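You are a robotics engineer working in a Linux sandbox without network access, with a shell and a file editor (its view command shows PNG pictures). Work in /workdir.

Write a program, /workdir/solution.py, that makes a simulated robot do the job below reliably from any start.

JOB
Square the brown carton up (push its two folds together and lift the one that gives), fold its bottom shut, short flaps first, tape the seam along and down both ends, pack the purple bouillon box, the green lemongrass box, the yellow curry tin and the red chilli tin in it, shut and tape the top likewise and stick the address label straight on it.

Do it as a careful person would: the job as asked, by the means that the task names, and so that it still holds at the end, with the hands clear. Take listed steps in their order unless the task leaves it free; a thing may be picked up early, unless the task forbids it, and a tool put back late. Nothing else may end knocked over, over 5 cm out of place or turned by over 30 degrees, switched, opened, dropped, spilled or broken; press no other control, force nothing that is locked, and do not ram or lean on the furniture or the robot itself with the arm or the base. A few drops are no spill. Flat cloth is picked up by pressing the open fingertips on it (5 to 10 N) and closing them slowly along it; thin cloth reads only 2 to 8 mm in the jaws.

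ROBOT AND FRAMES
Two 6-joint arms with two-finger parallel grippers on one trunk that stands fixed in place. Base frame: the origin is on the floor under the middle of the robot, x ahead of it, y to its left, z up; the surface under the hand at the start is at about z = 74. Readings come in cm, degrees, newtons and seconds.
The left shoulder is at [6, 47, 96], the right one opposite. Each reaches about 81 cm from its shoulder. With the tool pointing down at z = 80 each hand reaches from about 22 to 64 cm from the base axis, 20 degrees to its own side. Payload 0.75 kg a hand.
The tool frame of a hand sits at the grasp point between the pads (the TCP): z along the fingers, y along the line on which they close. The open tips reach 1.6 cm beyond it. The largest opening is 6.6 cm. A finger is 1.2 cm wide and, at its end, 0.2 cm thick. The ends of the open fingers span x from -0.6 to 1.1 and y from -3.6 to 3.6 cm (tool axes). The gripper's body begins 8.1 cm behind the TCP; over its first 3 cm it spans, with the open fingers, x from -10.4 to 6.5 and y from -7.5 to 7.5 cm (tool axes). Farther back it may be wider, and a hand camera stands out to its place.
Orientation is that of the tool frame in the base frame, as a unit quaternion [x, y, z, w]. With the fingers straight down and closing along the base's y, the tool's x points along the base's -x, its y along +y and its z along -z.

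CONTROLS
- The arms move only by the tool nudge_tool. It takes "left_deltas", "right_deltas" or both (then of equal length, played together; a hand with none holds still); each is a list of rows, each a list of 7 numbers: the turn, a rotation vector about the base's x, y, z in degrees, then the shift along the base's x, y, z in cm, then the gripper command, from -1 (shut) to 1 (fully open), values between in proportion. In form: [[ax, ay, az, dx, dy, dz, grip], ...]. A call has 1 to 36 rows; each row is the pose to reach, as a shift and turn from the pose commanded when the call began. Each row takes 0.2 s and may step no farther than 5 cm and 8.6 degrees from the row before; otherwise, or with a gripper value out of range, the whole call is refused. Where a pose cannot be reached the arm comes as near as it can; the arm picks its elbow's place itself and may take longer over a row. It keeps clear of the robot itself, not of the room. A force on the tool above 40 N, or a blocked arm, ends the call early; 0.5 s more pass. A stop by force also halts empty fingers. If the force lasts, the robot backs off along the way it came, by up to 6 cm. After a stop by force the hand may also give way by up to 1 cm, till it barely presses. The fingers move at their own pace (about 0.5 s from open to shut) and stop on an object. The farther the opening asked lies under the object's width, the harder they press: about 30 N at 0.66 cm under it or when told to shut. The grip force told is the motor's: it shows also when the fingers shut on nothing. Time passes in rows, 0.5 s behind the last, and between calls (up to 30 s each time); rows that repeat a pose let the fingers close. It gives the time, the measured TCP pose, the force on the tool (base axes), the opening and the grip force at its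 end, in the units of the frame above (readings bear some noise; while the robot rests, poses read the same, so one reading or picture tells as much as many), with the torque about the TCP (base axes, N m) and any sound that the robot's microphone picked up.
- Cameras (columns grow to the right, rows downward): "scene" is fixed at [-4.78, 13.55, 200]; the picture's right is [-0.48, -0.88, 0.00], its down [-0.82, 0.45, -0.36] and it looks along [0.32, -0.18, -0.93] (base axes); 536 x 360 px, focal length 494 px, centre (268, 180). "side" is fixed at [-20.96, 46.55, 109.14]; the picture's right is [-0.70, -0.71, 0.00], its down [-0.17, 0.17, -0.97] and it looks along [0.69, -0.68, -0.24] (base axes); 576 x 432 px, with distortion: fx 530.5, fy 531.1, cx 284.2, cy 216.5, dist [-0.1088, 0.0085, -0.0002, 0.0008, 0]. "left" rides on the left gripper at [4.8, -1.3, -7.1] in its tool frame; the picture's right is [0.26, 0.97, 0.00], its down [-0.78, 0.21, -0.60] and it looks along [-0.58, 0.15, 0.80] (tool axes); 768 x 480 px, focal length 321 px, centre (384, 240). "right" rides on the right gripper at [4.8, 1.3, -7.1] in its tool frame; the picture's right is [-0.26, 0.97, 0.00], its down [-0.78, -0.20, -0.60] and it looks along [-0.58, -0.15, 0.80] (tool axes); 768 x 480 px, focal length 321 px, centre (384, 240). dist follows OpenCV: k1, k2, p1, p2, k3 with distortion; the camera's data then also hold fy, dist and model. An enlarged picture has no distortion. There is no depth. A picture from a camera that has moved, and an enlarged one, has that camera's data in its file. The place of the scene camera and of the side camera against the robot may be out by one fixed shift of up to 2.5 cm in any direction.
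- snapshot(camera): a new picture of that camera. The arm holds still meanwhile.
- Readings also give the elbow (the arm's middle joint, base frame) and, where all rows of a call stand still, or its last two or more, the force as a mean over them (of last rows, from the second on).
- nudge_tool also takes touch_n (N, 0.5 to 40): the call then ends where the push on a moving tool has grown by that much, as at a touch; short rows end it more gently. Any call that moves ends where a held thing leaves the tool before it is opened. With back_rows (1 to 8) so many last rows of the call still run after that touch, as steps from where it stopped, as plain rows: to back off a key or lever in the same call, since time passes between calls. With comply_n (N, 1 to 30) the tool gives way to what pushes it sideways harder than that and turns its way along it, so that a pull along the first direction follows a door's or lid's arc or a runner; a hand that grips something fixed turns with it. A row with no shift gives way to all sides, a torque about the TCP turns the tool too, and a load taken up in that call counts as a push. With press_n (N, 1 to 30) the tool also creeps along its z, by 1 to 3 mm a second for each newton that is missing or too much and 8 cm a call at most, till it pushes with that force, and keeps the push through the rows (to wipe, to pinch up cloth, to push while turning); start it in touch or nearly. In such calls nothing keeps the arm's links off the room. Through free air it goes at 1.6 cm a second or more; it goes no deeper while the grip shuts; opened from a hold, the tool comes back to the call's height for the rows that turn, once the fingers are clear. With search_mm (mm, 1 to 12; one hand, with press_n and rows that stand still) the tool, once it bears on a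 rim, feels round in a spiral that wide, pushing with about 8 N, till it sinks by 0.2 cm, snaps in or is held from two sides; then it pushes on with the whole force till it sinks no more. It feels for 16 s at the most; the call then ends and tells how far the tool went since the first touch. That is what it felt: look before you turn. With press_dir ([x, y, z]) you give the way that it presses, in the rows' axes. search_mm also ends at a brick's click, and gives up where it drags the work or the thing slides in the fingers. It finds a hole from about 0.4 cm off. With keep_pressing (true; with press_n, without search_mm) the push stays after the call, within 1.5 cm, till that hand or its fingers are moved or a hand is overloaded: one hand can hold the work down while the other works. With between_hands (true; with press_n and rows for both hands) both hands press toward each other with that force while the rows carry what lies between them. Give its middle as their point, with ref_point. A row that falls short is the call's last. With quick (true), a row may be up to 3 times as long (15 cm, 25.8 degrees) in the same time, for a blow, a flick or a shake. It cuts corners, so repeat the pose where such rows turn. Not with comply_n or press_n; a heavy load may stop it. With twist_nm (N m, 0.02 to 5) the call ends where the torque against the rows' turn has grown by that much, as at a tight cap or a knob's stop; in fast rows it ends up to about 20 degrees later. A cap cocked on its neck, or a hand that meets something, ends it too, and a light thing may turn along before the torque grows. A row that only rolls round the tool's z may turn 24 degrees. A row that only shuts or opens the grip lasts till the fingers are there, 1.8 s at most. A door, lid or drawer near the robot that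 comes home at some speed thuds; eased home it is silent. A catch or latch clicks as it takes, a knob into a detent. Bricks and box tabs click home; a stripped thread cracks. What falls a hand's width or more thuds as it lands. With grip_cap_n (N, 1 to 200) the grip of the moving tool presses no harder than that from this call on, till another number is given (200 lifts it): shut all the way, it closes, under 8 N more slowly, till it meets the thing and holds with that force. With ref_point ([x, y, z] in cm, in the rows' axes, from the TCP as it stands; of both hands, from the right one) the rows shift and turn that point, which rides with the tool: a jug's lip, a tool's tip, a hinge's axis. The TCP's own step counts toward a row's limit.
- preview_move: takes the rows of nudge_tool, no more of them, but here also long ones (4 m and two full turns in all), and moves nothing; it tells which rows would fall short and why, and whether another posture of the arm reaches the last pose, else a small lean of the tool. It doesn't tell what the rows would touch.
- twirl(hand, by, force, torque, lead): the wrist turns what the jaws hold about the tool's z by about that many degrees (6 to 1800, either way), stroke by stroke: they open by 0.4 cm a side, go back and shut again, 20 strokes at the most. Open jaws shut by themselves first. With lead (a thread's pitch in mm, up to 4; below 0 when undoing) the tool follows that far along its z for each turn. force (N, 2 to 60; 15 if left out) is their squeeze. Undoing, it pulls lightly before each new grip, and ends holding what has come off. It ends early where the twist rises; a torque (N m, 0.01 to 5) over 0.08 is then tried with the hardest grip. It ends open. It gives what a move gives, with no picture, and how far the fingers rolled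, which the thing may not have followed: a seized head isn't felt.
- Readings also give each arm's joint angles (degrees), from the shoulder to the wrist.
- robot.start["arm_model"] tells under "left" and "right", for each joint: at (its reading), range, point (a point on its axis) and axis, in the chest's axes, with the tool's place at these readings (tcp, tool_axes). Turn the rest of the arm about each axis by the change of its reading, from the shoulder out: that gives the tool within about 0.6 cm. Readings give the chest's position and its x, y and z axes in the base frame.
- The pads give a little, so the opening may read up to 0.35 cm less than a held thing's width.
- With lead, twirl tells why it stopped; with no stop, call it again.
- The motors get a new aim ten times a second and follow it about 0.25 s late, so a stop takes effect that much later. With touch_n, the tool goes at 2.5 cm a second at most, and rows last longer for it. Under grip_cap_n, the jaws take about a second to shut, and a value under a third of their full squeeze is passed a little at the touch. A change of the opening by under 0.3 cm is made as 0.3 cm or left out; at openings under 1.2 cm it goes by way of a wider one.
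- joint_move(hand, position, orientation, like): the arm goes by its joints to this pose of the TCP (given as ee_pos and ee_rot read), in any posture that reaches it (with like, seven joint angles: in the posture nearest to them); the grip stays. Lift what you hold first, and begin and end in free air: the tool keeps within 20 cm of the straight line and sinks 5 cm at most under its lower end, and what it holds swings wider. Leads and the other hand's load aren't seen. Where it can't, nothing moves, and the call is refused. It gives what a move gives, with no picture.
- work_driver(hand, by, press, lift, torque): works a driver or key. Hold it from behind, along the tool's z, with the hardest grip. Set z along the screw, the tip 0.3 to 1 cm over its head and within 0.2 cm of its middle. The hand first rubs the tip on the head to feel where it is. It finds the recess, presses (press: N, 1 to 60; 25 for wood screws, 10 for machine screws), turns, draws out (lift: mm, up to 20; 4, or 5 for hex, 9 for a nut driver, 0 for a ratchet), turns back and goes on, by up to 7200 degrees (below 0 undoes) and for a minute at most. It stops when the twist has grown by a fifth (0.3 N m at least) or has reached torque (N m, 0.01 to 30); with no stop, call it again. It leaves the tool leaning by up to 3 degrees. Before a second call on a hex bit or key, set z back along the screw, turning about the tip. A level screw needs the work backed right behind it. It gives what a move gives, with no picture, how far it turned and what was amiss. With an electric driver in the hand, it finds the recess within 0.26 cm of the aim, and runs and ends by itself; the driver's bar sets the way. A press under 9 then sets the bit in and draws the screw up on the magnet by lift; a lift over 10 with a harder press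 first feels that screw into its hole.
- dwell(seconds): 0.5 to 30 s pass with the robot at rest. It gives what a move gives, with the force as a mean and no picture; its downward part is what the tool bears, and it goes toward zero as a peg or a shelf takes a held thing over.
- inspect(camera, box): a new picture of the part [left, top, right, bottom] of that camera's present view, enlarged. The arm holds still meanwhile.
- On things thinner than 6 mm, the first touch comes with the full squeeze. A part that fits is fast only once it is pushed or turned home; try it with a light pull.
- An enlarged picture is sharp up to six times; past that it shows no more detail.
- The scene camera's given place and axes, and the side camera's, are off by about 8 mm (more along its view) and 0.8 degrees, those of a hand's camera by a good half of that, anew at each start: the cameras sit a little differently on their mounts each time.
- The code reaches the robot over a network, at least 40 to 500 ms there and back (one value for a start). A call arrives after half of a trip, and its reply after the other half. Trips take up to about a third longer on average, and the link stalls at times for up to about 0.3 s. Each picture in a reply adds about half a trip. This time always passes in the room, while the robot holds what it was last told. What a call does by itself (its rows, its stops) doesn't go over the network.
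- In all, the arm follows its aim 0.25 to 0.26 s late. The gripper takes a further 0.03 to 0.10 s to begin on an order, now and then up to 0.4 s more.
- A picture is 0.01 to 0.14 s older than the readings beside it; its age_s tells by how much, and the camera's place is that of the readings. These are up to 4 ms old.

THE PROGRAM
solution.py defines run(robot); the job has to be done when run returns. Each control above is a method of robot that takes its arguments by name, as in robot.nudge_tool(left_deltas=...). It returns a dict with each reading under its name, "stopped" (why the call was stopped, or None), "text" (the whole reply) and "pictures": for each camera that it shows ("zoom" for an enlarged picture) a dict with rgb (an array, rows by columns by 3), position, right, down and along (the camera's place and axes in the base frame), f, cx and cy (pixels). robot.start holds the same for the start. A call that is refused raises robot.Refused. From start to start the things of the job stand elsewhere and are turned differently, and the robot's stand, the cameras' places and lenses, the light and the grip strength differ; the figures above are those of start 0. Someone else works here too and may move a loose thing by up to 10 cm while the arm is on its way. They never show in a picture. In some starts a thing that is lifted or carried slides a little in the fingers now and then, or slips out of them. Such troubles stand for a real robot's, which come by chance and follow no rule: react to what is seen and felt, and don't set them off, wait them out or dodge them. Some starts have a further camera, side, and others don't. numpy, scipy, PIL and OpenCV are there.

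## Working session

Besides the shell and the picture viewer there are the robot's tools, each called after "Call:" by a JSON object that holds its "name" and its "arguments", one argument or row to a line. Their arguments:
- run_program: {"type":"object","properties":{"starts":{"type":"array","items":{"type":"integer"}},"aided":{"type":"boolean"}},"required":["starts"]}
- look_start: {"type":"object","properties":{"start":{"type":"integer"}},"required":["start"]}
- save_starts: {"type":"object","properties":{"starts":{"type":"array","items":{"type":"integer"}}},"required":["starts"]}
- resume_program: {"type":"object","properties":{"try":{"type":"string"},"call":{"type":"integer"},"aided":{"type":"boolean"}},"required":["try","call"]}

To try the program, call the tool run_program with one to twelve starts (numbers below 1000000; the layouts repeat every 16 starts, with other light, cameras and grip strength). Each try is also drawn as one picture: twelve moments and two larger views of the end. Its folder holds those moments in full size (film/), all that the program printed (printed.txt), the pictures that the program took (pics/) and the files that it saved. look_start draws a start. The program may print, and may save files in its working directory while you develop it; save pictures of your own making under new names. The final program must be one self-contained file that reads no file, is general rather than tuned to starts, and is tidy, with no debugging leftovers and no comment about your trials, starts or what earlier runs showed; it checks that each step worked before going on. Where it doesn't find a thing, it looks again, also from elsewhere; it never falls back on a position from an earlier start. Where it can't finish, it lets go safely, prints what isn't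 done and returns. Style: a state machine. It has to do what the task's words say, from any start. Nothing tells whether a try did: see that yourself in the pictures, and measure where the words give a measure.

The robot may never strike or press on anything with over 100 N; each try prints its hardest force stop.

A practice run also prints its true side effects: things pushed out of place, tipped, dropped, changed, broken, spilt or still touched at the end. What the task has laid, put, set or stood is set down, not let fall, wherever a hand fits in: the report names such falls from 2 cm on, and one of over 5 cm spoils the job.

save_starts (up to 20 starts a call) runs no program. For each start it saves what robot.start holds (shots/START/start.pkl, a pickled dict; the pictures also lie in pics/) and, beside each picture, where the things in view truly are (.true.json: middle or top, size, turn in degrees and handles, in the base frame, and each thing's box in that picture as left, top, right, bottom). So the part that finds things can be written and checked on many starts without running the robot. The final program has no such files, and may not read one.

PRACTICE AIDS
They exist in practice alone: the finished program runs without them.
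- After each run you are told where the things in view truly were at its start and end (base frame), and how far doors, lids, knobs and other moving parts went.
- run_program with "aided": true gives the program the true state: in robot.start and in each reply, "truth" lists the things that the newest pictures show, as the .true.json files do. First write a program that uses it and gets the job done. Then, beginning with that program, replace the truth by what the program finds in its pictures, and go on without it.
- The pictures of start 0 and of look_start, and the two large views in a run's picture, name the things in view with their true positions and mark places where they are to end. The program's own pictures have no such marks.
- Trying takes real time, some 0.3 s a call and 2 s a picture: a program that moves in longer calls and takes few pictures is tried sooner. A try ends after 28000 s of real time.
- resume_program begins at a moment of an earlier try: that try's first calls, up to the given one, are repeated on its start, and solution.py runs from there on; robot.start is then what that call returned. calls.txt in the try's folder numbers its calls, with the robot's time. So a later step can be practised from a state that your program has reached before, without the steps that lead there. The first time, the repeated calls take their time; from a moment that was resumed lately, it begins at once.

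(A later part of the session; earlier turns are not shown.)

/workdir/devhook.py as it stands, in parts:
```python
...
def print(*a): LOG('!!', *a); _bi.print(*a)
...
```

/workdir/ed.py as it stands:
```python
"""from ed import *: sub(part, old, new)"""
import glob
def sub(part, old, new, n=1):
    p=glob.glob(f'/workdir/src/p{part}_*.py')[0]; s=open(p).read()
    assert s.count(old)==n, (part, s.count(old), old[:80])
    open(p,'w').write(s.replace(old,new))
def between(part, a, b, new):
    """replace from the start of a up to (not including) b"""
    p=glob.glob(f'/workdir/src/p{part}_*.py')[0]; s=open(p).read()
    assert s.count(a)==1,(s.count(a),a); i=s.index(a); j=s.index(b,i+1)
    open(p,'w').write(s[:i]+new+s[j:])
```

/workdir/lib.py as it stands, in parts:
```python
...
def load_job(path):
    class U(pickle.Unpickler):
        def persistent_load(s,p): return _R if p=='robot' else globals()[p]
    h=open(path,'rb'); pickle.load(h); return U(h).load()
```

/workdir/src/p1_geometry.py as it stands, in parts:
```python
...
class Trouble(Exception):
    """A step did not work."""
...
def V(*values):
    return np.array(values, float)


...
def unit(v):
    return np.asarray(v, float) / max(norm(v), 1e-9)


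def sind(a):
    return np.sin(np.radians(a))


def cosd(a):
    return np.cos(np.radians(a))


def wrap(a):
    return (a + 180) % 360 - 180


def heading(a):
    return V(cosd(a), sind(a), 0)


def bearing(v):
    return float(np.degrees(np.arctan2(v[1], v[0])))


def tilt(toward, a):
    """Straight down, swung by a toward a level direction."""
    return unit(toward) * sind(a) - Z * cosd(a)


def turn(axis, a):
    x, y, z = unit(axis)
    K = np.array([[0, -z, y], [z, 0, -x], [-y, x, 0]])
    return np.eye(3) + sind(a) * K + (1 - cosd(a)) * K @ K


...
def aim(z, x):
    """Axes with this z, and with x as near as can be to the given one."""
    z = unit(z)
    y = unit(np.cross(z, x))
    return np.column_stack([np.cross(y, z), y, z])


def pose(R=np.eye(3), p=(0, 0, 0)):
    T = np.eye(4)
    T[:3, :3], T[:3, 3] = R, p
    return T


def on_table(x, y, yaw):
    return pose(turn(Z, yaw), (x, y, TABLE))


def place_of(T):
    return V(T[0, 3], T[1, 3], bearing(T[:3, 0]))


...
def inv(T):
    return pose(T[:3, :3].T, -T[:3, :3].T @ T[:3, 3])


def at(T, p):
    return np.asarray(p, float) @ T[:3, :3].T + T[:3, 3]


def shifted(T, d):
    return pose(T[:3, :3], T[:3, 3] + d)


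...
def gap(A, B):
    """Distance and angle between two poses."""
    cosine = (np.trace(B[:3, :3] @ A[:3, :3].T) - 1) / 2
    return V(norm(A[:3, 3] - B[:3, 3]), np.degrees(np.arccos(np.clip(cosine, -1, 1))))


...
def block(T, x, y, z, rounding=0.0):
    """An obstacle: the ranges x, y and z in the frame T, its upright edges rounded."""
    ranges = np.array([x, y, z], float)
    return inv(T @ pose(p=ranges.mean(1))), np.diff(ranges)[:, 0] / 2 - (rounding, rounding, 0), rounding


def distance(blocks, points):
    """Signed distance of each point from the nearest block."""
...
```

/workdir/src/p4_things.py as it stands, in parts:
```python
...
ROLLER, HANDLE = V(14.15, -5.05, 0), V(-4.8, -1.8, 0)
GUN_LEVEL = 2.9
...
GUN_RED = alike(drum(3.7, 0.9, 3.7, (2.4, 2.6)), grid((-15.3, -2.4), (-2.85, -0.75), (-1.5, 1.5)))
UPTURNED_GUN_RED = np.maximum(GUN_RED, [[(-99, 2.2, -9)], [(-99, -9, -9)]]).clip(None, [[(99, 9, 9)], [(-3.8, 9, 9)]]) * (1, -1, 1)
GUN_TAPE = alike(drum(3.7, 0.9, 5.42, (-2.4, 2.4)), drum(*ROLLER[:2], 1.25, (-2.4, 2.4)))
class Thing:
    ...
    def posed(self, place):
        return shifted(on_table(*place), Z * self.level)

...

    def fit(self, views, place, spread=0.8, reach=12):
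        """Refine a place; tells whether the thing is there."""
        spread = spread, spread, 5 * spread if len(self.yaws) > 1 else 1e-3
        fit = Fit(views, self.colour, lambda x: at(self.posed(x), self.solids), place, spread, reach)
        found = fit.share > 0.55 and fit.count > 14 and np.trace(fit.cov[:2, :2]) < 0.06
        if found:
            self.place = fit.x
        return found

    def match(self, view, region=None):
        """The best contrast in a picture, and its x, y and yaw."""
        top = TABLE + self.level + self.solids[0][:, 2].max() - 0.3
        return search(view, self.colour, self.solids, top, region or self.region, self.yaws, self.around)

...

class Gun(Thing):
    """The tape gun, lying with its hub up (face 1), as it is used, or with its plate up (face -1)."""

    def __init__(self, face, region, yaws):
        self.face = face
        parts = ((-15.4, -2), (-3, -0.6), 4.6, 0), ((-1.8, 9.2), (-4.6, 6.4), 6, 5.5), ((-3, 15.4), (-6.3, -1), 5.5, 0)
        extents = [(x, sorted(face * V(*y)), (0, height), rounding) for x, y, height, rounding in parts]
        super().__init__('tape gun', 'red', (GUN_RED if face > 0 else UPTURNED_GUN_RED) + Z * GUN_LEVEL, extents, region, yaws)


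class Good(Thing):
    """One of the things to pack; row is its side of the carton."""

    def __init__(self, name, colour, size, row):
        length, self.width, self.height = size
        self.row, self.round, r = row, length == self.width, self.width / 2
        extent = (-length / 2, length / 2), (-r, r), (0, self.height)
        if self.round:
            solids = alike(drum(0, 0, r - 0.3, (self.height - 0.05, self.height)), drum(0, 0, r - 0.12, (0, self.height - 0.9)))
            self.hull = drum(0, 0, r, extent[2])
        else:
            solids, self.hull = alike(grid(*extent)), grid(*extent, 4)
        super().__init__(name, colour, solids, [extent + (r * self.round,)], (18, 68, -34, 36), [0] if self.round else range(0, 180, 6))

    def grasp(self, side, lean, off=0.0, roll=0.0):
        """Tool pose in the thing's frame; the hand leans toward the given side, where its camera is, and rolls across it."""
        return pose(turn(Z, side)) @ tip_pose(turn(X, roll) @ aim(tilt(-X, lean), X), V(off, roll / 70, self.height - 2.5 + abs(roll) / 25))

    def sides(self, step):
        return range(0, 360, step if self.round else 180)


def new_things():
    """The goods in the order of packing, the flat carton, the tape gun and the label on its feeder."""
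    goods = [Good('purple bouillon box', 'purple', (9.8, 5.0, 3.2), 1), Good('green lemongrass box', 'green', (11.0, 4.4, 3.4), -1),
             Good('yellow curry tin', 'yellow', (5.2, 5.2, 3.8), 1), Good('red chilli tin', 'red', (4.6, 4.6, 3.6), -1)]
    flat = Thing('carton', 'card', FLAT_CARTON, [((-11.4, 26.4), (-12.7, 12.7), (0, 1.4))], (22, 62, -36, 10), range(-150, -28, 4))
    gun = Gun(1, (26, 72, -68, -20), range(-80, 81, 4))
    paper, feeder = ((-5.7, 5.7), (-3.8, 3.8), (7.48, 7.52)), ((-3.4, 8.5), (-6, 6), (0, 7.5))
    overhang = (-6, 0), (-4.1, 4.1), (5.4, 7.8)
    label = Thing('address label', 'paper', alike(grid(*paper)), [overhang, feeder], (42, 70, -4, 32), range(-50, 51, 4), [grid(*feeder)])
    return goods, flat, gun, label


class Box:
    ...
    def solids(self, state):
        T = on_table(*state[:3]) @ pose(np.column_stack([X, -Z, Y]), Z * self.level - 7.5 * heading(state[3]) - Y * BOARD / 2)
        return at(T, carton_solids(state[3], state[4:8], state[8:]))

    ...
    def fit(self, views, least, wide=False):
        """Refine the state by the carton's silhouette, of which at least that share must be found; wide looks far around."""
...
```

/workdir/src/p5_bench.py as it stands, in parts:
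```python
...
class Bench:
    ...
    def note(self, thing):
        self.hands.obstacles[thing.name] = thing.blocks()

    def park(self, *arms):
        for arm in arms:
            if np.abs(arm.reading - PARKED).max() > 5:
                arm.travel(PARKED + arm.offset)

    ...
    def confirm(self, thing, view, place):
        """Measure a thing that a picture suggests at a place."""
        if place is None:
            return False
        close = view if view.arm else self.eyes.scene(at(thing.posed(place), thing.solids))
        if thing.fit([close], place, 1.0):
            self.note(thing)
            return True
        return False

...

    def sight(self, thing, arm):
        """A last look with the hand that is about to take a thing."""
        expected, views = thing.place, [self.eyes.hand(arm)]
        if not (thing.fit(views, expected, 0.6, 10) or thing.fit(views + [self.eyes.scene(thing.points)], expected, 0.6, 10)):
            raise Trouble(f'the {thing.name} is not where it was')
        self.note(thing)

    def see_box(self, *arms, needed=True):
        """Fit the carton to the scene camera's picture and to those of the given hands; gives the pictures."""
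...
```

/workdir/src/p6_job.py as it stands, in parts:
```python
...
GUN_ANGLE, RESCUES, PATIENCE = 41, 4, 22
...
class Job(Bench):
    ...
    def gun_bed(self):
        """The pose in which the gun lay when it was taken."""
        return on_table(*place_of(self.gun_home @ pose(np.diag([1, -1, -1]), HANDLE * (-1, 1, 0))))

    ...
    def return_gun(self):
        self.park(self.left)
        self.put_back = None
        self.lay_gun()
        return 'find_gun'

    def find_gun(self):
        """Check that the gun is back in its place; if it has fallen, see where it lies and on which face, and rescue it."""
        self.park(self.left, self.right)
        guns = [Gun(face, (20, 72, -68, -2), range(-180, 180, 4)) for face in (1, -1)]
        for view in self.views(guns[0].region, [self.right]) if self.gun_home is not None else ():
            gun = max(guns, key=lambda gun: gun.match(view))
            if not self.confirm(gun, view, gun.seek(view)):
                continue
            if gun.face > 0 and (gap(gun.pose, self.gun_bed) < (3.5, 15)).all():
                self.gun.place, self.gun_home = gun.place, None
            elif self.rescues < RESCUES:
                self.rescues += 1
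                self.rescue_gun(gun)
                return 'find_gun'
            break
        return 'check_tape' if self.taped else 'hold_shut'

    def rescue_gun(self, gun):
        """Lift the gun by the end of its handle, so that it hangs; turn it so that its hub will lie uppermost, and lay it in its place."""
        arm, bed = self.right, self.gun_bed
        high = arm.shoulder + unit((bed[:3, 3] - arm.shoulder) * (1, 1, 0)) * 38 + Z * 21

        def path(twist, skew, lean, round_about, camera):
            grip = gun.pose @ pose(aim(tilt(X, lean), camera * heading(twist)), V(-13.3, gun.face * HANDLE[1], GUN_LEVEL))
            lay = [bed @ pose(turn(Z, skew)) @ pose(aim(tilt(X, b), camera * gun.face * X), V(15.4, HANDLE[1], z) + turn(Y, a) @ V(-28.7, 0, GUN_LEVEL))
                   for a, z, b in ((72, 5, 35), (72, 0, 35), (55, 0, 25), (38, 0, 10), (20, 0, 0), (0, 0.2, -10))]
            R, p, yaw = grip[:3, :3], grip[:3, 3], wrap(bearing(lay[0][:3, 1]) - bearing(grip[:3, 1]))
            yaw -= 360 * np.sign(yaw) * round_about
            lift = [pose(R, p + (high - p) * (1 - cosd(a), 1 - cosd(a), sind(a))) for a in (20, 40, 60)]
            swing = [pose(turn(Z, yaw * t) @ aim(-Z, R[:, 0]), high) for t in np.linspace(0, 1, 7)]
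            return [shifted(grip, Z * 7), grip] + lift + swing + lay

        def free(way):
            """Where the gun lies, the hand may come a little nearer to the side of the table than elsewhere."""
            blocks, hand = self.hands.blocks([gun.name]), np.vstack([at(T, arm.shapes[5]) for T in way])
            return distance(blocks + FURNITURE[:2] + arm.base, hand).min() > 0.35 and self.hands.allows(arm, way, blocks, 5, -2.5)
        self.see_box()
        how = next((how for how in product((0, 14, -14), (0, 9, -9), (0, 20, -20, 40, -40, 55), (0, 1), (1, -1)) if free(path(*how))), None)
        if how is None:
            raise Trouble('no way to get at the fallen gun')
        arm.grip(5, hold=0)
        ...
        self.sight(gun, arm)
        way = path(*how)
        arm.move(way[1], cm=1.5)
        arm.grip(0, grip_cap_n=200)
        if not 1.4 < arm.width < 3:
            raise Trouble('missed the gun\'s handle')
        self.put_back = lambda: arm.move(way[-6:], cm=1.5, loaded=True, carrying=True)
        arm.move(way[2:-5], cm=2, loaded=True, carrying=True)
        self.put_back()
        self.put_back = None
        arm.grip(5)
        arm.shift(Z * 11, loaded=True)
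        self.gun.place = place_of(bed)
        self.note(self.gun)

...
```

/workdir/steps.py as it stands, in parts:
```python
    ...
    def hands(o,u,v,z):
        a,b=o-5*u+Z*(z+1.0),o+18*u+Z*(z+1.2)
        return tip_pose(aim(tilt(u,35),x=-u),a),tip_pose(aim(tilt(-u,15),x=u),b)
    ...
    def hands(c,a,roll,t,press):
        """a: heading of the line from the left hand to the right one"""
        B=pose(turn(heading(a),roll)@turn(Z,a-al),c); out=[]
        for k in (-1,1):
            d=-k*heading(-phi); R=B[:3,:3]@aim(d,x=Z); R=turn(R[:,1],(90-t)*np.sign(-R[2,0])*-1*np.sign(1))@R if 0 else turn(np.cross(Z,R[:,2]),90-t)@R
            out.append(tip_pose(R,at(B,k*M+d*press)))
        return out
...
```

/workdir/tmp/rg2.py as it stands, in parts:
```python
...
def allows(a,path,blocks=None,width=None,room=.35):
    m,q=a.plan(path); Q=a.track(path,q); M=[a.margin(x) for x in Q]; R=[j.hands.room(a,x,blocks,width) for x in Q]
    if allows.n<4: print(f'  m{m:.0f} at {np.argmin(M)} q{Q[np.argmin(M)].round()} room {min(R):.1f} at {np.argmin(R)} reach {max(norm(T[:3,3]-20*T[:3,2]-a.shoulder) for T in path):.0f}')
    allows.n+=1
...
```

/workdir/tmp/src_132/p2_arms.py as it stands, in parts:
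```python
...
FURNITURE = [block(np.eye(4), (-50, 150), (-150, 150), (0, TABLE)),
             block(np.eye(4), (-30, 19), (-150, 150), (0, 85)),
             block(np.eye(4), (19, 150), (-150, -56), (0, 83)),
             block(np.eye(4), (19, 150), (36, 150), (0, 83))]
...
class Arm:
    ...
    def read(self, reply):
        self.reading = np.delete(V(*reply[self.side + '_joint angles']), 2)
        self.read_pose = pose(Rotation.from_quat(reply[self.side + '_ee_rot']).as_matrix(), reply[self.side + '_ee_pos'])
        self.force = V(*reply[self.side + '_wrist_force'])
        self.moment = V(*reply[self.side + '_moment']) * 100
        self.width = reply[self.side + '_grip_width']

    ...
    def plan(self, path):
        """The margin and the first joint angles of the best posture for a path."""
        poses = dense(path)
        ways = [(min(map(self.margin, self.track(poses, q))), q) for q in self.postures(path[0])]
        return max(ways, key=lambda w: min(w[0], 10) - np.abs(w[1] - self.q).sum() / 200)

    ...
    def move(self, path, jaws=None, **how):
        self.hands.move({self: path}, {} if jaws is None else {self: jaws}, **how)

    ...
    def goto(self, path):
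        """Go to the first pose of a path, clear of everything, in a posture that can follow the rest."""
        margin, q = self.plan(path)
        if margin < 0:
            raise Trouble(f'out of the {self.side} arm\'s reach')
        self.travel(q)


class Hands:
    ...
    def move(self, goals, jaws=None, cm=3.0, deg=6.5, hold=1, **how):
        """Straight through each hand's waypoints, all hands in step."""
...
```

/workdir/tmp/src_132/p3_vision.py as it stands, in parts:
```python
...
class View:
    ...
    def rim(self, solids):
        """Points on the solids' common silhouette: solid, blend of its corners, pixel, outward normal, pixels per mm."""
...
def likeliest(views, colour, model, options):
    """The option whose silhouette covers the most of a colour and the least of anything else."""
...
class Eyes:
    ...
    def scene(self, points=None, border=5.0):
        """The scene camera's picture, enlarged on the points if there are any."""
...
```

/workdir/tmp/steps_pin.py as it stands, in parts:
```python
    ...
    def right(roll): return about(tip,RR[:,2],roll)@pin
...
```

```bash
cd /workdir && cp -r src tmp/src_133 && sed -n 1,345p src/p2_arms.py | grep -n "" | sed -n '1,60p;150,345p' | cut -d: -f2- 
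```

```text
# ---------------------------------------------------------------------- arms

LIMITS = np.array([[-175, 175], [-104, 70], [24, 178], [-175, 175], [-105, 126], [-175, 175]], float)
UPPER_ARM, FOREARM, HAND = np.hypot(6, 30), 30.0, 20.0
ELBOW_KINK = np.degrees(np.arctan2(6, 30))
TOOL_AXES = np.column_stack([-Z, Y, X])
PARKED = V(-40, -25, 120, 0, 50, 0)
FURNITURE = [block(np.eye(4), (-50, 150), (-150, 150), (0, TABLE)),
             block(np.eye(4), (-30, 19), (-150, 150), (0, 85)),
             block(np.eye(4), (19, 150), (-150, -56), (0, 83)),
             block(np.eye(4), (19, 150), (36, 150), (0, 83))]


def hand_points(sign, width):
    """Points on the fingers, their rail, the wrist, the camera and its counterpart (tool frame)."""
    fingers = [(sx * (0.55 + 0.33 * d if d < 7 else 2.0), sy * (width / 2 + y), TIP - d)
               for d in (0, 1.5, 3, 4.5, 6.4, 8.5) for sx in (1, -1) for sy in (1, -1)
               for y in (0.07 * max(0, d - 1.5), min(2.6, 0.2 + 0.37 * d))]
    return np.vstack([fingers, grid((-3, 2.7), (-7.5, 7.5), (-11, -8.1), (3, 8, 2)), grid((-3.5, 2), (-2.5, 2.5), (-22, -11), (2, 2, 5)),
                      grid((4.3, 6.5), (-1.3 * sign - 1.2, -1.3 * sign + 1.2), (-9.5, -7)),
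                      grid((-11.5, -5), (-2.3, 2.3), (-14, -9), (4, 3, 2))])


class Arm:
    """One arm. All of its poses and joint angles are true ones: the readings plus the calibrated offsets."""

    def __init__(self, hands, side):
        self.hands, self.side, self.sign = hands, side, 1 if side == 'left' else -1
        self.shoulder = V(6, 47 * self.sign, 96)
        self.base = [block(pose(p=self.shoulder), (-11, 11), (-11, 11), (-30, 14), 11)]
        self.offset = np.zeros(6)
        self.shapes = [hand_points(self.sign, w) for w in range(8)]
        self.held = np.zeros((0, 3))
        self.jaws = OPEN
        # Per big joint: the way it last ran, its sag and dead band, and the doubt about those two.
        self.way = np.zeros(3)
        self.slack = np.array([[0, 0.12], [-0.5, 0.65], [-0.2, 0.38]])
        self.doubt = np.array([np.diag(d) for d in ((0.05, 0.005), (0.2, 0.05), (0.2, 0.03))])

    def read(self, reply):
        self.reading = np.delete(V(*reply[self.side + '_joint angles']), 2)
        self.read_pose = pose(Rotation.from_quat(reply[self.side + '_ee_rot']).as_matrix(), reply[self.side + '_ee_pos'])
        self.force = V(*reply[self.side + '_wrist_force'])
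        self.moment = V(*reply[self.side + '_moment']) * 100
        self.width = reply[self.side + '_grip_width']

    def resume(self):
        """Take the present pose as the commanded one, as the robot does after a stop."""
        self.command, self.goal, self.way = self.read_pose, self.pose, np.zeros(3)

    @property
    def q(self):
        return self.reading + self.offset

    @property
    def pose(self):
        return self.correction(self.reading, self.offset) @ self.read_pose

        miss = self.postures(self.command)[0] - now
        for j in range(3):
            h = V(1, self.way[j])
            error = miss[j] - h @ self.slack[j]
            if abs(h[1]) == 1 and (self.reading[j] - before[j]) * h[1] > 0.3 and abs(error) < 1.2:
                P = self.doubt[j] + np.diag([0.02, 0.0005])
                gain = P @ h / (h @ P @ h + 0.04)
                self.slack[j] += gain * error
                self.doubt[j] = P - np.outer(gain, h @ P)

    def play(self, path, jaws, **how):
        self.hands.play({self: path}, {self: jaws}, **how)

    def move(self, path, jaws=None, **how):
        self.hands.move({self: path}, {} if jaws is None else {self: jaws}, **how)

    def shift(self, d, **how):
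        self.move(shifted(self.goal, d), **how)

    def grip(self, jaws, hold=1, **how):
        self.move(self.goal, jaws, hold=hold, loaded=True, **how)

    def settle(self, T, times=2):
        """Correct the goal until the hand truly stands at T."""
        for _ in range(times):
            error = T[:3, 3] - self.pose[:3, 3]
            if norm(error) > 0.12:
                self.shift(0.8 * error, loaded=True)

    def feel(self, d, most, step=0.35):
        """Step along d until the hand stays behind; gives its pose at the touch."""
        behind = np.clip(self.lag @ d, -0.2, 0.2)
        for _ in range(int(most / step) + 1):
            last = self.pose[:3, 3]
            self.shift(d * step, loaded=True)
            if (self.pose[:3, 3] - last) @ d < step / 2 and (self.lag @ d - behind > 0.45 or -self.force @ d > 11):
                return self.pose
        raise Trouble('felt nothing where a surface should be')

    def swing(self, q, splits=2):
        """Go to a posture by the joints, in shorter legs if the robot refuses; tells whether it got there."""
        T, like = self.forward(q - self.offset), np.insert(q - self.offset, 2, 0)
        try:
            reply = self.hands.call('joint_move', hand=self.side, position=T[:3, 3].tolist(), like=like.tolist(),
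                                    orientation=Rotation.from_matrix(T[:3, :3]).as_quat().tolist())
        except self.hands.robot.Refused:
            return splits > 0 and all(self.swing(x, splits - 1) for x in ((self.q + q) / 2, q))
        self.resume()
        self.doubt[:, 0, 0] += (0.02, 0.4, 0.2)
        if reply['stopped']:
            raise Trouble(reply['stopped'])
        self.command = T
        return True

    def travel(self, q):
        if not any(all(self.swing(x) for x in self.hands.route(self, q, detour=k > 0)) for k in range(5)):
            raise Trouble(f'the {self.side} arm found no way')

    def goto(self, path):
        """Go to the first pose of a path, clear of everything, in a posture that can follow the rest."""
        margin, q = self.plan(path)
        if margin < 0:
            raise Trouble(f'out of the {self.side} arm\'s reach')
        self.travel(q)


class Hands:
    """Both arms, and the obstacles that they keep clear of."""

    def __init__(self, robot):
        self.robot, self.obstacles, self.rng = robot, {}, np.random.default_rng(1)
        self.arms = self.left, self.right = Arm(self, 'left'), Arm(self, 'right')
        for arm in self.arms:
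            arm.read(robot.start)
            arm.resume()

    def call(self, name, **args):
        reply = getattr(self.robot, name)(**args)
        for arm in self.arms:
            if arm.side + '_ee_pos' in reply:
                arm.read(reply)
        return reply

    def play(self, paths, jaws=None, loaded=False, carrying=False, **options):
        """One row per pose. loaded: the hands bear on something. carrying: losing a held thing is trouble."""
        n = max(map(len, paths.values()))
        padded = lambda rows: (list(rows) + [rows[-1]] * n)[:n]
        paths = {arm: padded(path) for arm, path in paths.items()}
        jaws = {arm: padded(np.atleast_1d((jaws or {}).get(arm, arm.jaws))) for arm in paths}
        first, restarts, heard = 0, 0, ''
        while first < n:
            last, rows, before = min(n, first + 36), {}, {arm: arm.reading for arm in paths}
            for arm, path in paths.items():
                C, led = arm.command, arm.lead(path[first:last])
                rows[arm.side + '_deltas'] = [
                    np.r_[rotvec(T[:3, :3] @ C[:3, :3].T), T[:3, 3] - C[:3, 3], np.clip(2 * w / OPEN - 1, -1, 1)].tolist()
                    for T, w in zip(led, jaws[arm][first:last])]
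                arm.command, arm.goal, arm.jaws = led[-1], path[last - 1], jaws[arm][last - 1]
            reply = self.call('nudge_tool', **rows, **options)
            stopped, heard = reply['stopped'], heard + str(reply.get('heard'))
            for arm in paths:
                if stopped or 'short' in reply['text']:
                    arm.resume()
                elif not loaded:
                    arm.learn(before[arm])
            if stopped:
                if carrying or 'held thing' not in stopped:
                    raise Trouble(stopped)
                restarts += 1
                if restarts > 2:
                    break
                last = min(range(first, last), key=lambda i: sum(gap(paths[arm][i], arm.pose) @ (1, 0.25) for arm in paths))
            first = last
        self.heard = heard

    def move(self, goals, jaws=None, cm=3.0, deg=6.5, hold=1, **how):
        """Straight through each hand's waypoints, all hands in step."""
        goals = {arm: [arm.goal] + (g if isinstance(g, list) else [g]) for arm, g in goals.items()}
        for arm in jaws or {}:
            goals.setdefault(arm, [arm.goal, arm.goal])
        paths = {arm: [] for arm in goals}
        for i in range(max(map(len, goals.values())) - 1):
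            legs = {arm: (g[min(i, len(g) - 1)], g[min(i + 1, len(g) - 1)]) for arm, g in goals.items()}
            n = max(steps_between(A, B, cm, deg) for A, B in legs.values())
            for arm, (A, B) in legs.items():
                paths[arm] += [blend(A, B, (k + 1) / n) for k in range(n)]
        self.play({arm: path + path[-1:] * hold for arm, path in paths.items()}, jaws, **how)

    def blocks(self, skip=()):
        return [b for name, blocks in self.obstacles.items() if name not in skip for b in blocks]

    def room(self, arm, q, blocks=None, width=None):
        """Clearance of a posture from the furniture, the arm's own base and the blocks (by default all things)."""
        points, radii = arm.body(q, width)
        things = FURNITURE + (self.blocks() if blocks is None else blocks)
        return min((distance(things, points) - radii).min(), distance(arm.base, points[radii == 0]).min())

    def allows(self, arm, path, blocks=None, width=None, room=0.35):
        """Whether an arm can follow a path and has room at its waypoints."""
        if max(norm(T[:3, 3] - HAND * T[:3, 2] - arm.shoulder) for T in path) > UPPER_ARM + FOREARM - 1:
            return False
        margin, q = arm.plan(path)
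        return margin > 4 and all(self.room(arm, x, blocks, width) > room for x in arm.track(path, q))

    def route(self, arm, b, detour, want=3.0):
        """Joint waypoints to the posture b that keep clear of everything, the other arm included."""
        other = self.left if arm is self.right else self.right
        peer, peer_radii = (x[::2] for x in other.body(other.q))
        a, rng = arm.q, self.rng

        def room(q):
            points, radii = arm.body(q)
            apart = np.linalg.norm(points[::2, None] - peer, axis=2) - radii[::2, None] - peer_radii
            return min(self.room(arm, q), apart.min() - 2)

        def clear(p, q, room_p, room_q):
            A, B = arm.forward(p)[:3, 3], arm.forward(q)[:3, 3]
            n = int(np.abs((q - p) * (1, 1, 1, 0.4, 0.5, 0.3)).max() / 3) + 2
            for t in sorted(np.arange(1, n) / n, key=lambda t: abs(t - 0.5)):
                x = p + (q - p) * t
                P = arm.forward(x)[:3, 3]
                if P[2] < min(A[2], B[2]) - 4 or norm(P - A - (B - A) * t) > 16:
                    return False
                if room(x) < min(want, room_p - 0.3 + 8 * t, room_q - 0.3 + 8 * (1 - t)):
                    return False
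            return True

        ends = room(a), room(b)
        if not detour and clear(a, b, *ends):
            return [b]
        trees = [[a]], [[b]]
        for tree, q, end in zip(trees, (a, b), ends):
            T = arm.forward(q)
            for z in (8, 16) if end < want + 2 else ():
                x = arm.track([shifted(T, (Z + unit(arm.shoulder - T[:3, 3]) / 4) * z)], q)[0]
                if arm.margin(x) > 4 and x[2] > 45 and room(x) > want and clear(q, x, end, 9):
                    tree.append([q, x])
        for k in range(1200):
            x = a + (b - a) * rng.uniform() + rng.normal(0, (14, 12, 14, 20, 20, 20)) * (0.5 + k % 400 / 150) - (8, 12, 0, 0, 0, 0)
            if arm.margin(x) < 4 or x[2] < 55 or x[0] > 85 or room(x) < want + 0.5:
                continue
            links = []
            for tree, end in zip(trees, ends):
                near = sorted(tree[1:], key=lambda way: np.abs(way[-1] - x).sum())[:3]
                links.append(next((way for way in tree[:1] + near if clear(way[-1], x, end if len(way) == 1 else 9, 9)), None))
            if all(links):
                return links[0][1:] + [x] + links[1][::-1]
            for tree, way in zip(trees, links):
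                if way:
                    tree.append(way + [x])
        raise Trouble(f'no free way for the {arm.side} arm')
```

```bash
cd /workdir && python3 - <<'EOF'
from ed import *
sub(4,"UPTURNED_GUN_RED = np.maximum(GUN_RED, [[(-99, 2.2, -9)], [(-99, -9, -9)]]).clip(None, [[(99, 9, 9)], [(-3.8, 9, 9)]]) * (1, -1, 1)",
"RED_BESIDE_PLATE = GUN_RED.clip([[(-99, 2.2, -9)], [(-99, -9, -9)]], [[(99, 9, 9)], [(-3.8, 9, 9)]]) * (1, 1, -1)")
sub(4,'''    def fit(self, views, place, spread=0.8, reach=12):
        """Refine a place; tells whether the thing is there."""''','''    def fit(self, views, place, spread=0.8, reach=12, least=0.55):
        """Refine a place; tells whether the thing is there, with at least that share of its rim."""''')
sub(4,"found = fit.share > 0.55 and fit.count > 14","found = fit.share > least and fit.count > 14")
between(4,"class Gun(Thing):","class Good(Thing):",'''class Gun(Thing):
    """The tape gun at rest. roll is its turn about its handle: 0 with its hub up, as it is picked up for use, 180 with its plate up,
    and a quarter turn when it stands on its edge, with the end of the handle on the table."""

    def __init__(self, roll, region, yaws):
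        self.roll, T = roll, pose(turn(Y, {90: -7, -90: -21.5}.get(roll, 0)) @ turn(X, roll))
        red = {0: GUN_RED, 180: RED_BESIDE_PLATE}.get(roll, GUN_RED[1:])
        self.rest = shifted(T, Z * (-at(T, red)[..., 2].min() if roll % 180 else GUN_LEVEL))
        extents = ((-15.4, -2), (-3, -0.6), (-1.7, 1.7)), ((-1.8, 9.2), (-4.6, 6.4), (-3, 3.1), 5.5), ((-3, 15.4), (-6.3, -1), (-3, 2.6))
        super().__init__('tape gun', 'red', at(self.rest, red), extents, region, yaws)

    def blocks(self):
        return [block(self.pose @ self.rest, *extent) for extent in self.extents]

    def seek(self, view):
        """Of a gun on its edge only the sloping handle is sure to show red; the roll of tape tells which way round it is."""
        place = super().seek(view)
        if place is None or self.roll % 180 == 0:
            return place
        middle = pose(p=self.solids[0].mean(0) * (1, 1, 0))
        about = lambda place, x, y, yaw: place_of(on_table(*place) @ middle @ pose(turn(Z, yaw), (x, y, 0)) @ inv(middle))
        place = likeliest([view], 'tape', lambda x: at(self.posed(x) @ self.rest, GUN_TAPE), [place, about(place, 0, 0, 180)])
        near = product(range(-3, 4), range(-3, 4), range(-20, 21, 5))
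        return likeliest([view], 'red', lambda x: at(self.posed(x), self.solids), [about(place, *d) for d in near])


''')
sub(4,"gun = Gun(1, (26","gun = Gun(0, (26")
between(5,'    def sight(self, thing, arm):','        self.note(thing)\n\n    def see_box','''    def sight(self, thing, arm):
        """A last look with the hand that is about to take a thing. A long one that was shifted along its length
        still matches at its sides, so more of its rim must be found."""
        views, how = [self.eyes.hand(arm)], (thing.place, 0.6, 10, 0.68 if len(thing.yaws) > 1 else 0.55)
        if not (thing.fit(views, *how) or thing.fit(views + [self.eyes.scene(thing.points)], *how)):
            raise Trouble(f'the {thing.name} is not where it was')
''')
between(6,'    def find_gun(self):','        self.put_back()\n','''    def find_gun(self):
        """Check that the gun is back in its place; if it has fallen, see where and how it lies, and rescue it."""
        self.park(self.left, self.right)
        guns = [Gun(roll, (20, 72, -68, -2), range(-180, 180, 4)) for roll in (0, 180, -90, 90)]
        for view in self.views(guns[0].region, [self.right]) if self.gun_home is not None else ():
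            lying = max(guns[:2], key=lambda gun: gun.match(view))
            gun = next((gun for gun in [lying] + guns[2:] if self.confirm(gun, view, gun.seek(view))), None)
            if gun is None:
                continue
            if gun.roll == 0 and (gap(gun.pose, self.gun_bed) < (3.5, 15)).all():
                self.gun.place, self.gun_home = gun.place, None
            elif self.rescues < RESCUES:
                self.rescues += 1
                self.rescue_gun(gun)
                return 'find_gun'
            break
        return 'check_tape' if self.taped else 'hold_shut'

    def rescue_gun(self, gun):
        """Lift the gun by the end of its handle, so that it hangs; turn it so that its hub will lie uppermost, and lay it in its place.
        If it stood on its edge, tip it over there."""
        arm, bed, flip = self.right, self.gun_bed, -1 if gun.roll == 180 else 1
        high = arm.shoulder + unit((bed[:3, 3] - arm.shoulder) * (1, 1, 0)) * 38 + Z * 21

        def approach(roll, x, twist, lean, camera):
            p = at(gun.rest, V(x, HANDLE[1], 0))
            grip = gun.pose @ pose(turn(X, roll) @ aim(tilt(X, lean), camera * heading(twist)), V(*p[:2], max(p[2], 2.5)))
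            return [shifted(grip, Z * 7), grip]

        def path(hold, skew, round_about):
            (over, grip), x, camera = approach(*hold), hold[1], hold[-1]
            lay = [bed @ pose(turn(Z, skew)) @ pose(turn(X, tip * sind(gun.roll)) @ aim(tilt(X, b), camera * flip * X),
                                                    V(15.4, HANDLE[1], z) + turn(Y, a) @ V(x - 15.4, 0, GUN_LEVEL))
                   for a, z, b, tip in ((72, 5, 35, 0), (72, 0, 35, 0), (55, 0, 25, 0), (38, 0, 10, 0), (20, 0, 0, 0), (0, 0.2, -10, -45))]
            R, p, yaw = grip[:3, :3], grip[:3, 3], wrap(bearing(lay[0][:3, 1]) - bearing(grip[:3, 1]))
            yaw -= 360 * np.sign(yaw) * round_about
            lift = [pose(R, p + (high - p) * (1 - cosd(a), 1 - cosd(a), sind(a))) for a in (20, 40, 60)]
            swing = [pose(turn(Z, yaw * t) @ aim(-Z, R[:, 0]), high) for t in np.linspace(0, 1, 7)]
            return [over, grip] + lift + swing + lay

        def free(way, *parts):
            """Where the gun lies, the hand may come a little nearer to the side of the table than elsewhere."""
            blocks, hand = self.hands.blocks([gun.name]) + list(parts), np.vstack([at(T, arm.shapes[5]) for T in way])
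            return distance(blocks + FURNITURE[:2] + arm.base, hand).min() > 0.35 and self.hands.allows(arm, way, blocks, 5, -2.5)
        self.see_box()
        holds = product((0, 25, -25), (-13.3, -11, -8.5), (0, 14, -14), (0, 20, -20, 40, -40, 55), (1, -1))
        holds = (hold for hold in holds if free(approach(*hold), *gun.blocks()[1:]))
        how = next(((hold, *rest) for hold in holds for rest in product((0, 9, -9), (0, 1)) if free(path(hold, *rest))), None)
        if how is None:
            raise Trouble('no way to get at the fallen gun')
        arm.grip(5, hold=0)
        arm.goto(path(*how))
        self.sight(gun, arm)
        way = path(*how)
        arm.move(way[1], cm=1.5)
        arm.grip(0, grip_cap_n=200)
        if not 1.4 < arm.width < 3.8:
            raise Trouble('missed the gun\\'s handle')
        self.put_back = lambda: arm.move(way[-6:], cm=1.5, loaded=True, carrying=True)
        arm.move(way[2:-5], cm=2, loaded=True, carrying=True)
''')
EOF
cat > tmp/rg.py <<'EOF'
from lib import *
rng=np.random.default_rng(0)
class Done(Exception): pass
def prep(f):
    j=load_job(f); j.see_box=lambda *a,**k: None; j.right.held=np.zeros((0,3))
    def grip(*a,**k):
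        j.how=sys._getframe(1).f_locals['how']; raise Done
    j.right.grip=grip; return j
def trial(j,g):
    t=time.time()
    try: j.rescue_gun(g)
    except Done: return '+',j.how,round(time.time()-t,1)
    except Trouble: return '-',None,round(time.time()-t,1)
for run,roll,place in (('80',180,(50.9,-38,-75)),('77',0,(35,-34.1,-0.3)),('76',180,(37.1,-66.4,177))):
    j=prep(sorted(glob.glob(f'runs/133_start{run}/job_*find_gun.pkl'))[0]); g=Gun(roll,None,[0,1]); g.place=V(*place); print(run,trial(j,g))
for f in sorted(glob.glob('runs/129_*/job_*return_gun.pkl'))[::4]:
    j=prep(f); out=''; ts=[]
    land=j.right.shoulder+unit((j.gun_bed[:3,3]-j.right.shoulder)*(1,1,0))*42
    while len(out)<20:
        g=Gun(rng.choice((0,180,0,180,90,-90)),None,[0,1]); yaw=rng.uniform(-180,180); g.place=np.r_[(land-heading(yaw)*rng.uniform(0,14)+rng.normal(0,5,3))[:2],yaw]
        P=g.points
        if P[:,0].min()<22 or P[:,1].min()<-62 or distance(j.box.blocks(),P).min()<0.3: continue
        r=trial(j,g); out+=r[0]; ts.append(r[2])
        if r[0]=='-': print('   ',g.roll,g.place.round(),'tail',at(g.pose,V(-13.3,0,0))[:2].round())
    print(f[14:16],place_of(j.gun_bed).round(),out,max(ts),flush=True)
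EOF
PYTHONPATH=.:$PYTHONPATH timeout 560 python3 tmp/rg.py
```

```text
80 ('+', ((0, -11, 14, -20, 1), 0, 0), 0.1)
77 ('-', None, 3.5)
76 ('-', None, 0.3)
    90 [ 40. -39. 129.] tail [ 49. -49.]
    90 [ 37. -44.  67.] tail [ 32. -56.]
    90 [ 58. -28. 140.] tail [ 69. -36.]
    -90 [ 40. -36. 159.] tail [ 52. -41.]
    -90 [ 54. -37. 168.] tail [ 67. -39.]
    -90 [  55.  -27. -126.] tail [ 63. -16.]
    -90 [  58.  -30. -174.] tail [ 71. -29.]
    90 [ 51. -30. 123.] tail [ 58. -41.]
    -90 [ 39. -40. 116.] tail [ 45. -52.]
72 [ 50. -34.   7.] -++-+-+-+++--+--++-+ 1.2
    90 [  48.  -45. -120.] tail [ 55. -34.]
    180 [  67.  -59. -178.] tail [ 80. -58.]
    180 [  68.  -52. -154.] tail [ 80. -46.]
    -90 [ 48. -43.  81.] tail [ 46. -56.]
    -90 [ 42. -55. -39.] tail [ 31. -47.]
    0 [ 49. -50.  31.] tail [ 38. -57.]
    90 [ 50. -52. 160.] tail [ 62. -56.]
    180 [ 50. -54.  27.] tail [ 38. -60.]
    -90 [ 38. -56. -17.] tail [ 26. -52.]
74 [ 38. -52.   9.] ++----++++--++--++-+ 1.4
    90 [  50.  -52. -149.] tail [ 62. -45.]
    -90 [  46.  -52. -178.] tail [ 60. -52.]
    180 [ 57. -54. 174.] tail [ 70. -56.]
    90 [  58.  -42. -124.] tail [ 66. -31.]
    90 [  60.  -45. -153.] tail [ 72. -39.]
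    -90 [ 43. -48.  10.] tail [ 30. -50.]
    90 [ 44. -55. -87.] tail [ 43. -42.]
    90 [ 50. -51. 142.] tail [ 60. -59.]
    -90 [ 41. -43. -10.] tail [ 28. -41.]
80 [ 50. -54. -19.] ---+---+++++-+-++++- 1.2
    90 [  45.  -53. -169.] tail [ 58. -50.]
    0 [ 40. -55.   4.] tail [ 26. -56.]
    -90 [ 48. -45. -81.] tail [ 46. -32.]
    -90 [ 47. -51. -41.] tail [ 37. -43.]
    90 [ 45. -48. -38.] tail [ 35. -40.]
    90 [ 69. -56. 175.] tail [ 82. -57.]
    -90 [ 57. -54. 177.] tail [ 71. -55.]
    0 [ 59. -53. 149.] tail [ 71. -60.]
    -90 [ 46. -48. -83.] tail [ 45. -35.]
    180 [ 32. -32. -73.] tail [ 28. -19.]
82 [ 46. -50. -13.] +-+----+---++--+++++ 1.7
    90 [  53.  -36. -113.] tail [ 58. -23.]
    90 [ 46. -44.  57.] tail [ 39. -55.]
    -90 [ 41. -37.   6.] tail [ 28. -39.]
    -90 [ 38. -48.  18.] tail [ 26. -52.]
    180 [ 45. -50. 147.] tail [ 56. -57.]
    90 [ 43. -36. -52.] tail [ 34. -26.]
    90 [ 42. -44. -46.] tail [ 33. -34.]
    180 [  70.  -38. -175.] tail [ 84. -37.]
    -90 [  57.  -49. -165.] tail [ 70. -46.]
84 [ 43. -43.  14.] -+-+-++--++++-+-++-- 1.3
    -90 [  56.  -25. -146.] tail [ 67. -18.]
    -90 [ 40. -44.   8.] tail [ 27. -46.]
    90 [ 42. -45.  66.] tail [ 37. -57.]
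    180 [ 52. -47. 124.] tail [ 60. -58.]
    -90 [ 41. -41. -83.] tail [ 40. -28.]
    90 [ 53. -46.  -6.] tail [ 40. -45.]
    90 [ 55. -36. 119.] tail [ 62. -48.]
    -90 [ 48. -36. -37.] tail [ 37. -28.]
    90 [ 59. -39. 176.] tail [ 72. -40.]
86 [ 45. -40.   1.] -+-++--++-+--++--+++ 1.1
```

```bash
cd /workdir && python3 - <<'EOF'
from ed import *
sub(6,'''            lay = [bed @ pose(turn(Z, skew)) @ pose(turn(X, tip * sind(gun.roll)) @ aim(tilt(X, b), camera * flip * X),
                                                    V(15.4, HANDLE[1], z) + turn(Y, a) @ V(x - 15.4, 0, GUN_LEVEL))
                   for a, z, b, tip in ((72, 5, 35, 0), (72, 0, 35, 0), (55, 0, 25, 0), (38, 0, 10, 0), (20, 0, 0, 0), (0, 0.2, -10, -45))]
''','''            lay = [bed @ pose(turn(Z, skew)) @ pose(aim(tilt(X, b), camera * flip * X), V(15.4, HANDLE[1], z) + turn(Y, a) @ V(x - 15.4, 0, GUN_LEVEL))
                   for a, z, b in ((72, 5, 35), (72, 0, 35), (55, 0, 25), (38, 0, 10), (20, 0, 0), (0, 0.2, -10))]
            if gun.roll % 180:
                lay[-1] = pose(turn(bed[:3, 0], -gun.roll / 2) @ lay[-1][:3, :3], lay[-1][:3, 3] + Z * 1.5)
''')
EOF
cat > tmp/rg2.py <<'EOF'
exec(open('tmp/rg.py').read().split('for run,')[0])
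j=prep(sorted(glob.glob(f'runs/133_start77/job_*find_gun.pkl'))[0]); g=Gun(0,None,[0,1]); g.place=V(35,-34.1,-0.3)
al=j.hands.allows; n=[0]
def allows(arm,way,*a):
    r=al(arm,way,*a)
    if n[0]<6 and len(way)>2: print(len(way),r,arm.plan(way)[0]); n[0]+=1
    return r
j.hands.allows=allows
d0=distance; import collections; c=collections.Counter()
def distance(B,P):
    r=d0(B,P)
    fr=sys._getframe(1)
    if fr.f_code.co_name=='free':
        way=fr.f_locals['way']; k=len(P)//len(way)
        per=[d0([b],P).min() for b in B]; 
        c[(len(way),int(np.argmin(per)) if min(per)<0.35 else 'ok',int(r.argmin()//k) if min(per)<0.35 else '')]+=1
    return r
print(trial(j,g),c,list(j.hands.obstacles),place_of(j.gun_bed),j.box.state[:3])
EOF
PYTHONPATH=.:$PYTHONPATH timeout 560 python3 tmp/rg2.py;  PYTHONPATH=.:$PYTHONPATH timeout 560 python3 tmp/rg.py | awk '{printf "%s%s", $0, (/^    /? " |":"\n")}' | tr -s ' '
```

```text
18 False -14.1627098743689
18 False -17.181929371753654
18 False -15.333369029529337
18 False -17.181929371753654
18 False -14.1627098743689
18 False -202.64171379342127
('-', None, 4.0) Counter() ['address label', 'carton', 'tape gun'] [ 54.59 -58.84   6.74] [ 41.62 -14.73 -41.32]
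80 ('+', ((0, -11, 14, -20, 1), 0, 0), 0.1)
77 ('-', None, 3.9)
76 ('-', None, 0.4)
 90 [ 40. -39. 129.] tail [ 49. -49.] | 90 [ 37. -44. 67.] tail [ 32. -56.] | 90 [ 58. -28. 140.] tail [ 69. -36.] | -90 [ 54. -37. 168.] tail [ 67. -39.] | -90 [ 55. -27. -126.] tail [ 63. -16.] | -90 [ 58. -30. -174.] tail [ 71. -29.] | 90 [ 51. -30. 123.] tail [ 58. -41.] |72 [ 50. -34. 7.] -++-+-+++++--+--++++ 1.3
 180 [ 67. -59. -178.] tail [ 80. -58.] | 180 [ 68. -52. -154.] tail [ 80. -46.] | -90 [ 48. -43. 81.] tail [ 46. -56.] | -90 [ 42. -55. -39.] tail [ 31. -47.] | 0 [ 49. -50. 31.] tail [ 38. -57.] | 90 [ 50. -52. 160.] tail [ 62. -56.] | 180 [ 50. -54. 27.] tail [ 38. -60.] | -90 [ 38. -56. -17.] tail [ 26. -52.] |74 [ 38. -52. 9.] +++---++++--++--++-+ 7.6
 -90 [ 46. -52. -178.] tail [ 60. -52.] | 180 [ 57. -54. 174.] tail [ 70. -56.] | -90 [ 43. -48. 10.] tail [ 30. -50.] | 90 [ 50. -51. 142.] tail [ 60. -59.] | -90 [ 41. -43. -10.] tail [ 28. -41.] |80 [ 50. -54. -19.] +--+++-+++++++-++++- 2.7
 0 [ 40. -55. 4.] tail [ 26. -56.] | -90 [ 48. -45. -81.] tail [ 46. -32.] | -90 [ 47. -51. -41.] tail [ 37. -43.] | 90 [ 69. -56. 175.] tail [ 82. -57.] | -90 [ 57. -54. 177.] tail [ 71. -55.] | 0 [ 59. -53. 149.] tail [ 71. -60.] | -90 [ 46. -48. -83.] tail [ 45. -35.] | 180 [ 32. -32. -73.] tail [ 28. -19.] |82 [ 46. -50. -13.] +++---++---++--+++++ 9.8
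 90 [ 53. -36. -113.] tail [ 58. -23.] | 180 [ 45. -50. 147.] tail [ 56. -57.] | 90 [ 43. -36. -52.] tail [ 34. -26.] | 180 [ 70. -38. -175.] tail [ 84. -37.] | -90 [ 57. -49. -165.] tail [ 70. -46.] |84 [ 43. -43. 14.] -+++++++-++++-++++-- 0.4
 -90 [ 56. -25. -146.] tail [ 67. -18.] | 180 [ 52. -47. 124.] tail [ 60. -58.] | -90 [ 48. -36. -37.] tail [ 37. -28.] |86 [ 45. -40. 1.] -+++++-++++++++-++++ 1.6
```

```bash
cd /workdir && python3 - <<'EOF'
from ed import *
between(6,'    def rescue_gun(self, gun):','        if how is None:','''    def rescue_gun(self, gun):
        """Lift the gun by the end of its handle, so that it hangs, and lay it in its place: with its hub up if the arm can turn it so,
        else the other way up for a second go. If it stood on its edge, tip it over there."""
        arm, bed = self.right, self.gun_bed
        high = arm.shoulder + unit((bed[:3, 3] - arm.shoulder) * (1, 1, 0)) * 38 + Z * 21

        def approach(roll, x, twist, lean, camera):
            p = at(gun.rest, V(x, HANDLE[1], 0))
            grip = gun.pose @ pose(turn(X, roll) @ aim(tilt(X, lean), camera * heading(twist)), V(*p[:2], max(p[2], 2.5)))
            return [shifted(grip, Z * 7), grip]

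        def path(flip, hold, short, skew, round_about):
            (over, grip), x, camera = approach(*hold), hold[1], hold[-1]
            nose = lambda a, z: V(15.4 - short * a / 72, HANDLE[1], z)
            lay = [bed @ pose(turn(Z, skew)) @ pose(aim(tilt(X, b), camera * flip * X), nose(a, z) + turn(Y, a) @ V(x - 15.4, 0, GUN_LEVEL))
                   for a, z, b in ((72, 5, 35), (72, 0, 35), (55, 0, 25), (38, 0, 10), (20, 0, 0), (0, 0.2, -10))]
            if gun.roll % 180:
                lay[-1] = pose(turn(bed[:3, 0], -flip * gun.roll / 2) @ lay[-1][:3, :3], lay[-1][:3, 3] + Z * 1.5)
            R, p, yaw = grip[:3, :3], grip[:3, 3], wrap(bearing(lay[0][:3, 1]) - bearing(grip[:3, 1]))
            yaw -= 360 * np.sign(yaw) * round_about
            lift = [pose(R, p + (high - p) * (1 - cosd(a), 1 - cosd(a), sind(a))) for a in (20, 40, 60)]
            swing = [pose(turn(Z, yaw * t) @ aim(-Z, R[:, 0]), high) for t in np.linspace(0, 1, 7)]
            return [over, grip] + lift + swing + lay

        def free(way, *parts):
            """Where the gun lies, the hand may come a little nearer to the side of the table than elsewhere."""
            blocks, hand = self.hands.blocks([gun.name]) + list(parts), np.vstack([at(T, arm.shapes[5]) for T in way])
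            return distance(blocks + FURNITURE[:2] + arm.base, hand).min() > 0.35 and self.hands.allows(arm, way, blocks, 5, -2.5)
        self.see_box()
        holds = product((0, 25, -25), (-13.3, -11, -8.5), (0, 14, -14), (0, 20, -20, 40, -40, 55), (1, -1))
        holds = [hold for hold in holds if free(approach(*hold), *gun.blocks()[1:])]
        plans = product((-1, 1) if gun.roll == 180 else (1, -1), holds[:40], (0, 8), (0, 9, -9), (0, 1))
        how = next((how for how in plans if free(path(*how))), None)
''')
EOF
PYTHONPATH=.:$PYTHONPATH timeout 560 python3 tmp/rg.py | awk '{printf "%s%s", $0, (/^    /? " |":"\n")}' | tr -s ' '
```

```text
80 ('+', (-1, (0, -11, 14, -20, 1), 0, 0, 0), 0.2)
77 ('-', None, 13.5)
76 ('-', None, 0.4)
 -90 [ 54. -37. 168.] tail [ 67. -39.] | -90 [ 55. -27. -126.] tail [ 63. -16.] | -90 [ 58. -30. -174.] tail [ 71. -29.] |72 [ 50. -34. 7.] +++++++++++--+-+++++ 1.5
 180 [ 67. -59. -178.] tail [ 80. -58.] | 180 [ 68. -52. -154.] tail [ 80. -46.] | 0 [ 49. -50. 31.] tail [ 38. -57.] | 90 [ 50. -52. 160.] tail [ 62. -56.] | 180 [ 50. -54. 27.] tail [ 38. -60.] | -90 [ 38. -56. -17.] tail [ 26. -52.] |74 [ 38. -52. 9.] +++--++++++-++--++-+ 9.4
 180 [ 57. -54. 174.] tail [ 70. -56.] | 90 [ 50. -51. 142.] tail [ 60. -59.] |80 [ 50. -54. -19.] ++-+++++++++++-+++++ 5.4
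 0 [ 40. -55. 4.] tail [ 26. -56.] | 90 [ 69. -56. 175.] tail [ 82. -57.] | -90 [ 57. -54. 177.] tail [ 71. -55.] | 0 [ 59. -53. 149.] tail [ 71. -60.] | 180 [ 32. -32. -73.] tail [ 28. -19.] |82 [ 46. -50. -13.] +++-++++---+++-+++++ 9.2
 90 [ 53. -36. -113.] tail [ 58. -23.] | 180 [ 45. -50. 147.] tail [ 56. -57.] | 180 [ 70. -38. -175.] tail [ 84. -37.] | -90 [ 57. -49. -165.] tail [ 70. -46.] |84 [ 43. -43. 14.] -+++++++-+++++++++-- 0.7
 -90 [ 56. -25. -146.] tail [ 67. -18.] | 180 [ 52. -47. 124.] tail [ 60. -58.] |86 [ 45. -40. 1.] -+++++-+++++++++++++ 2.9
```

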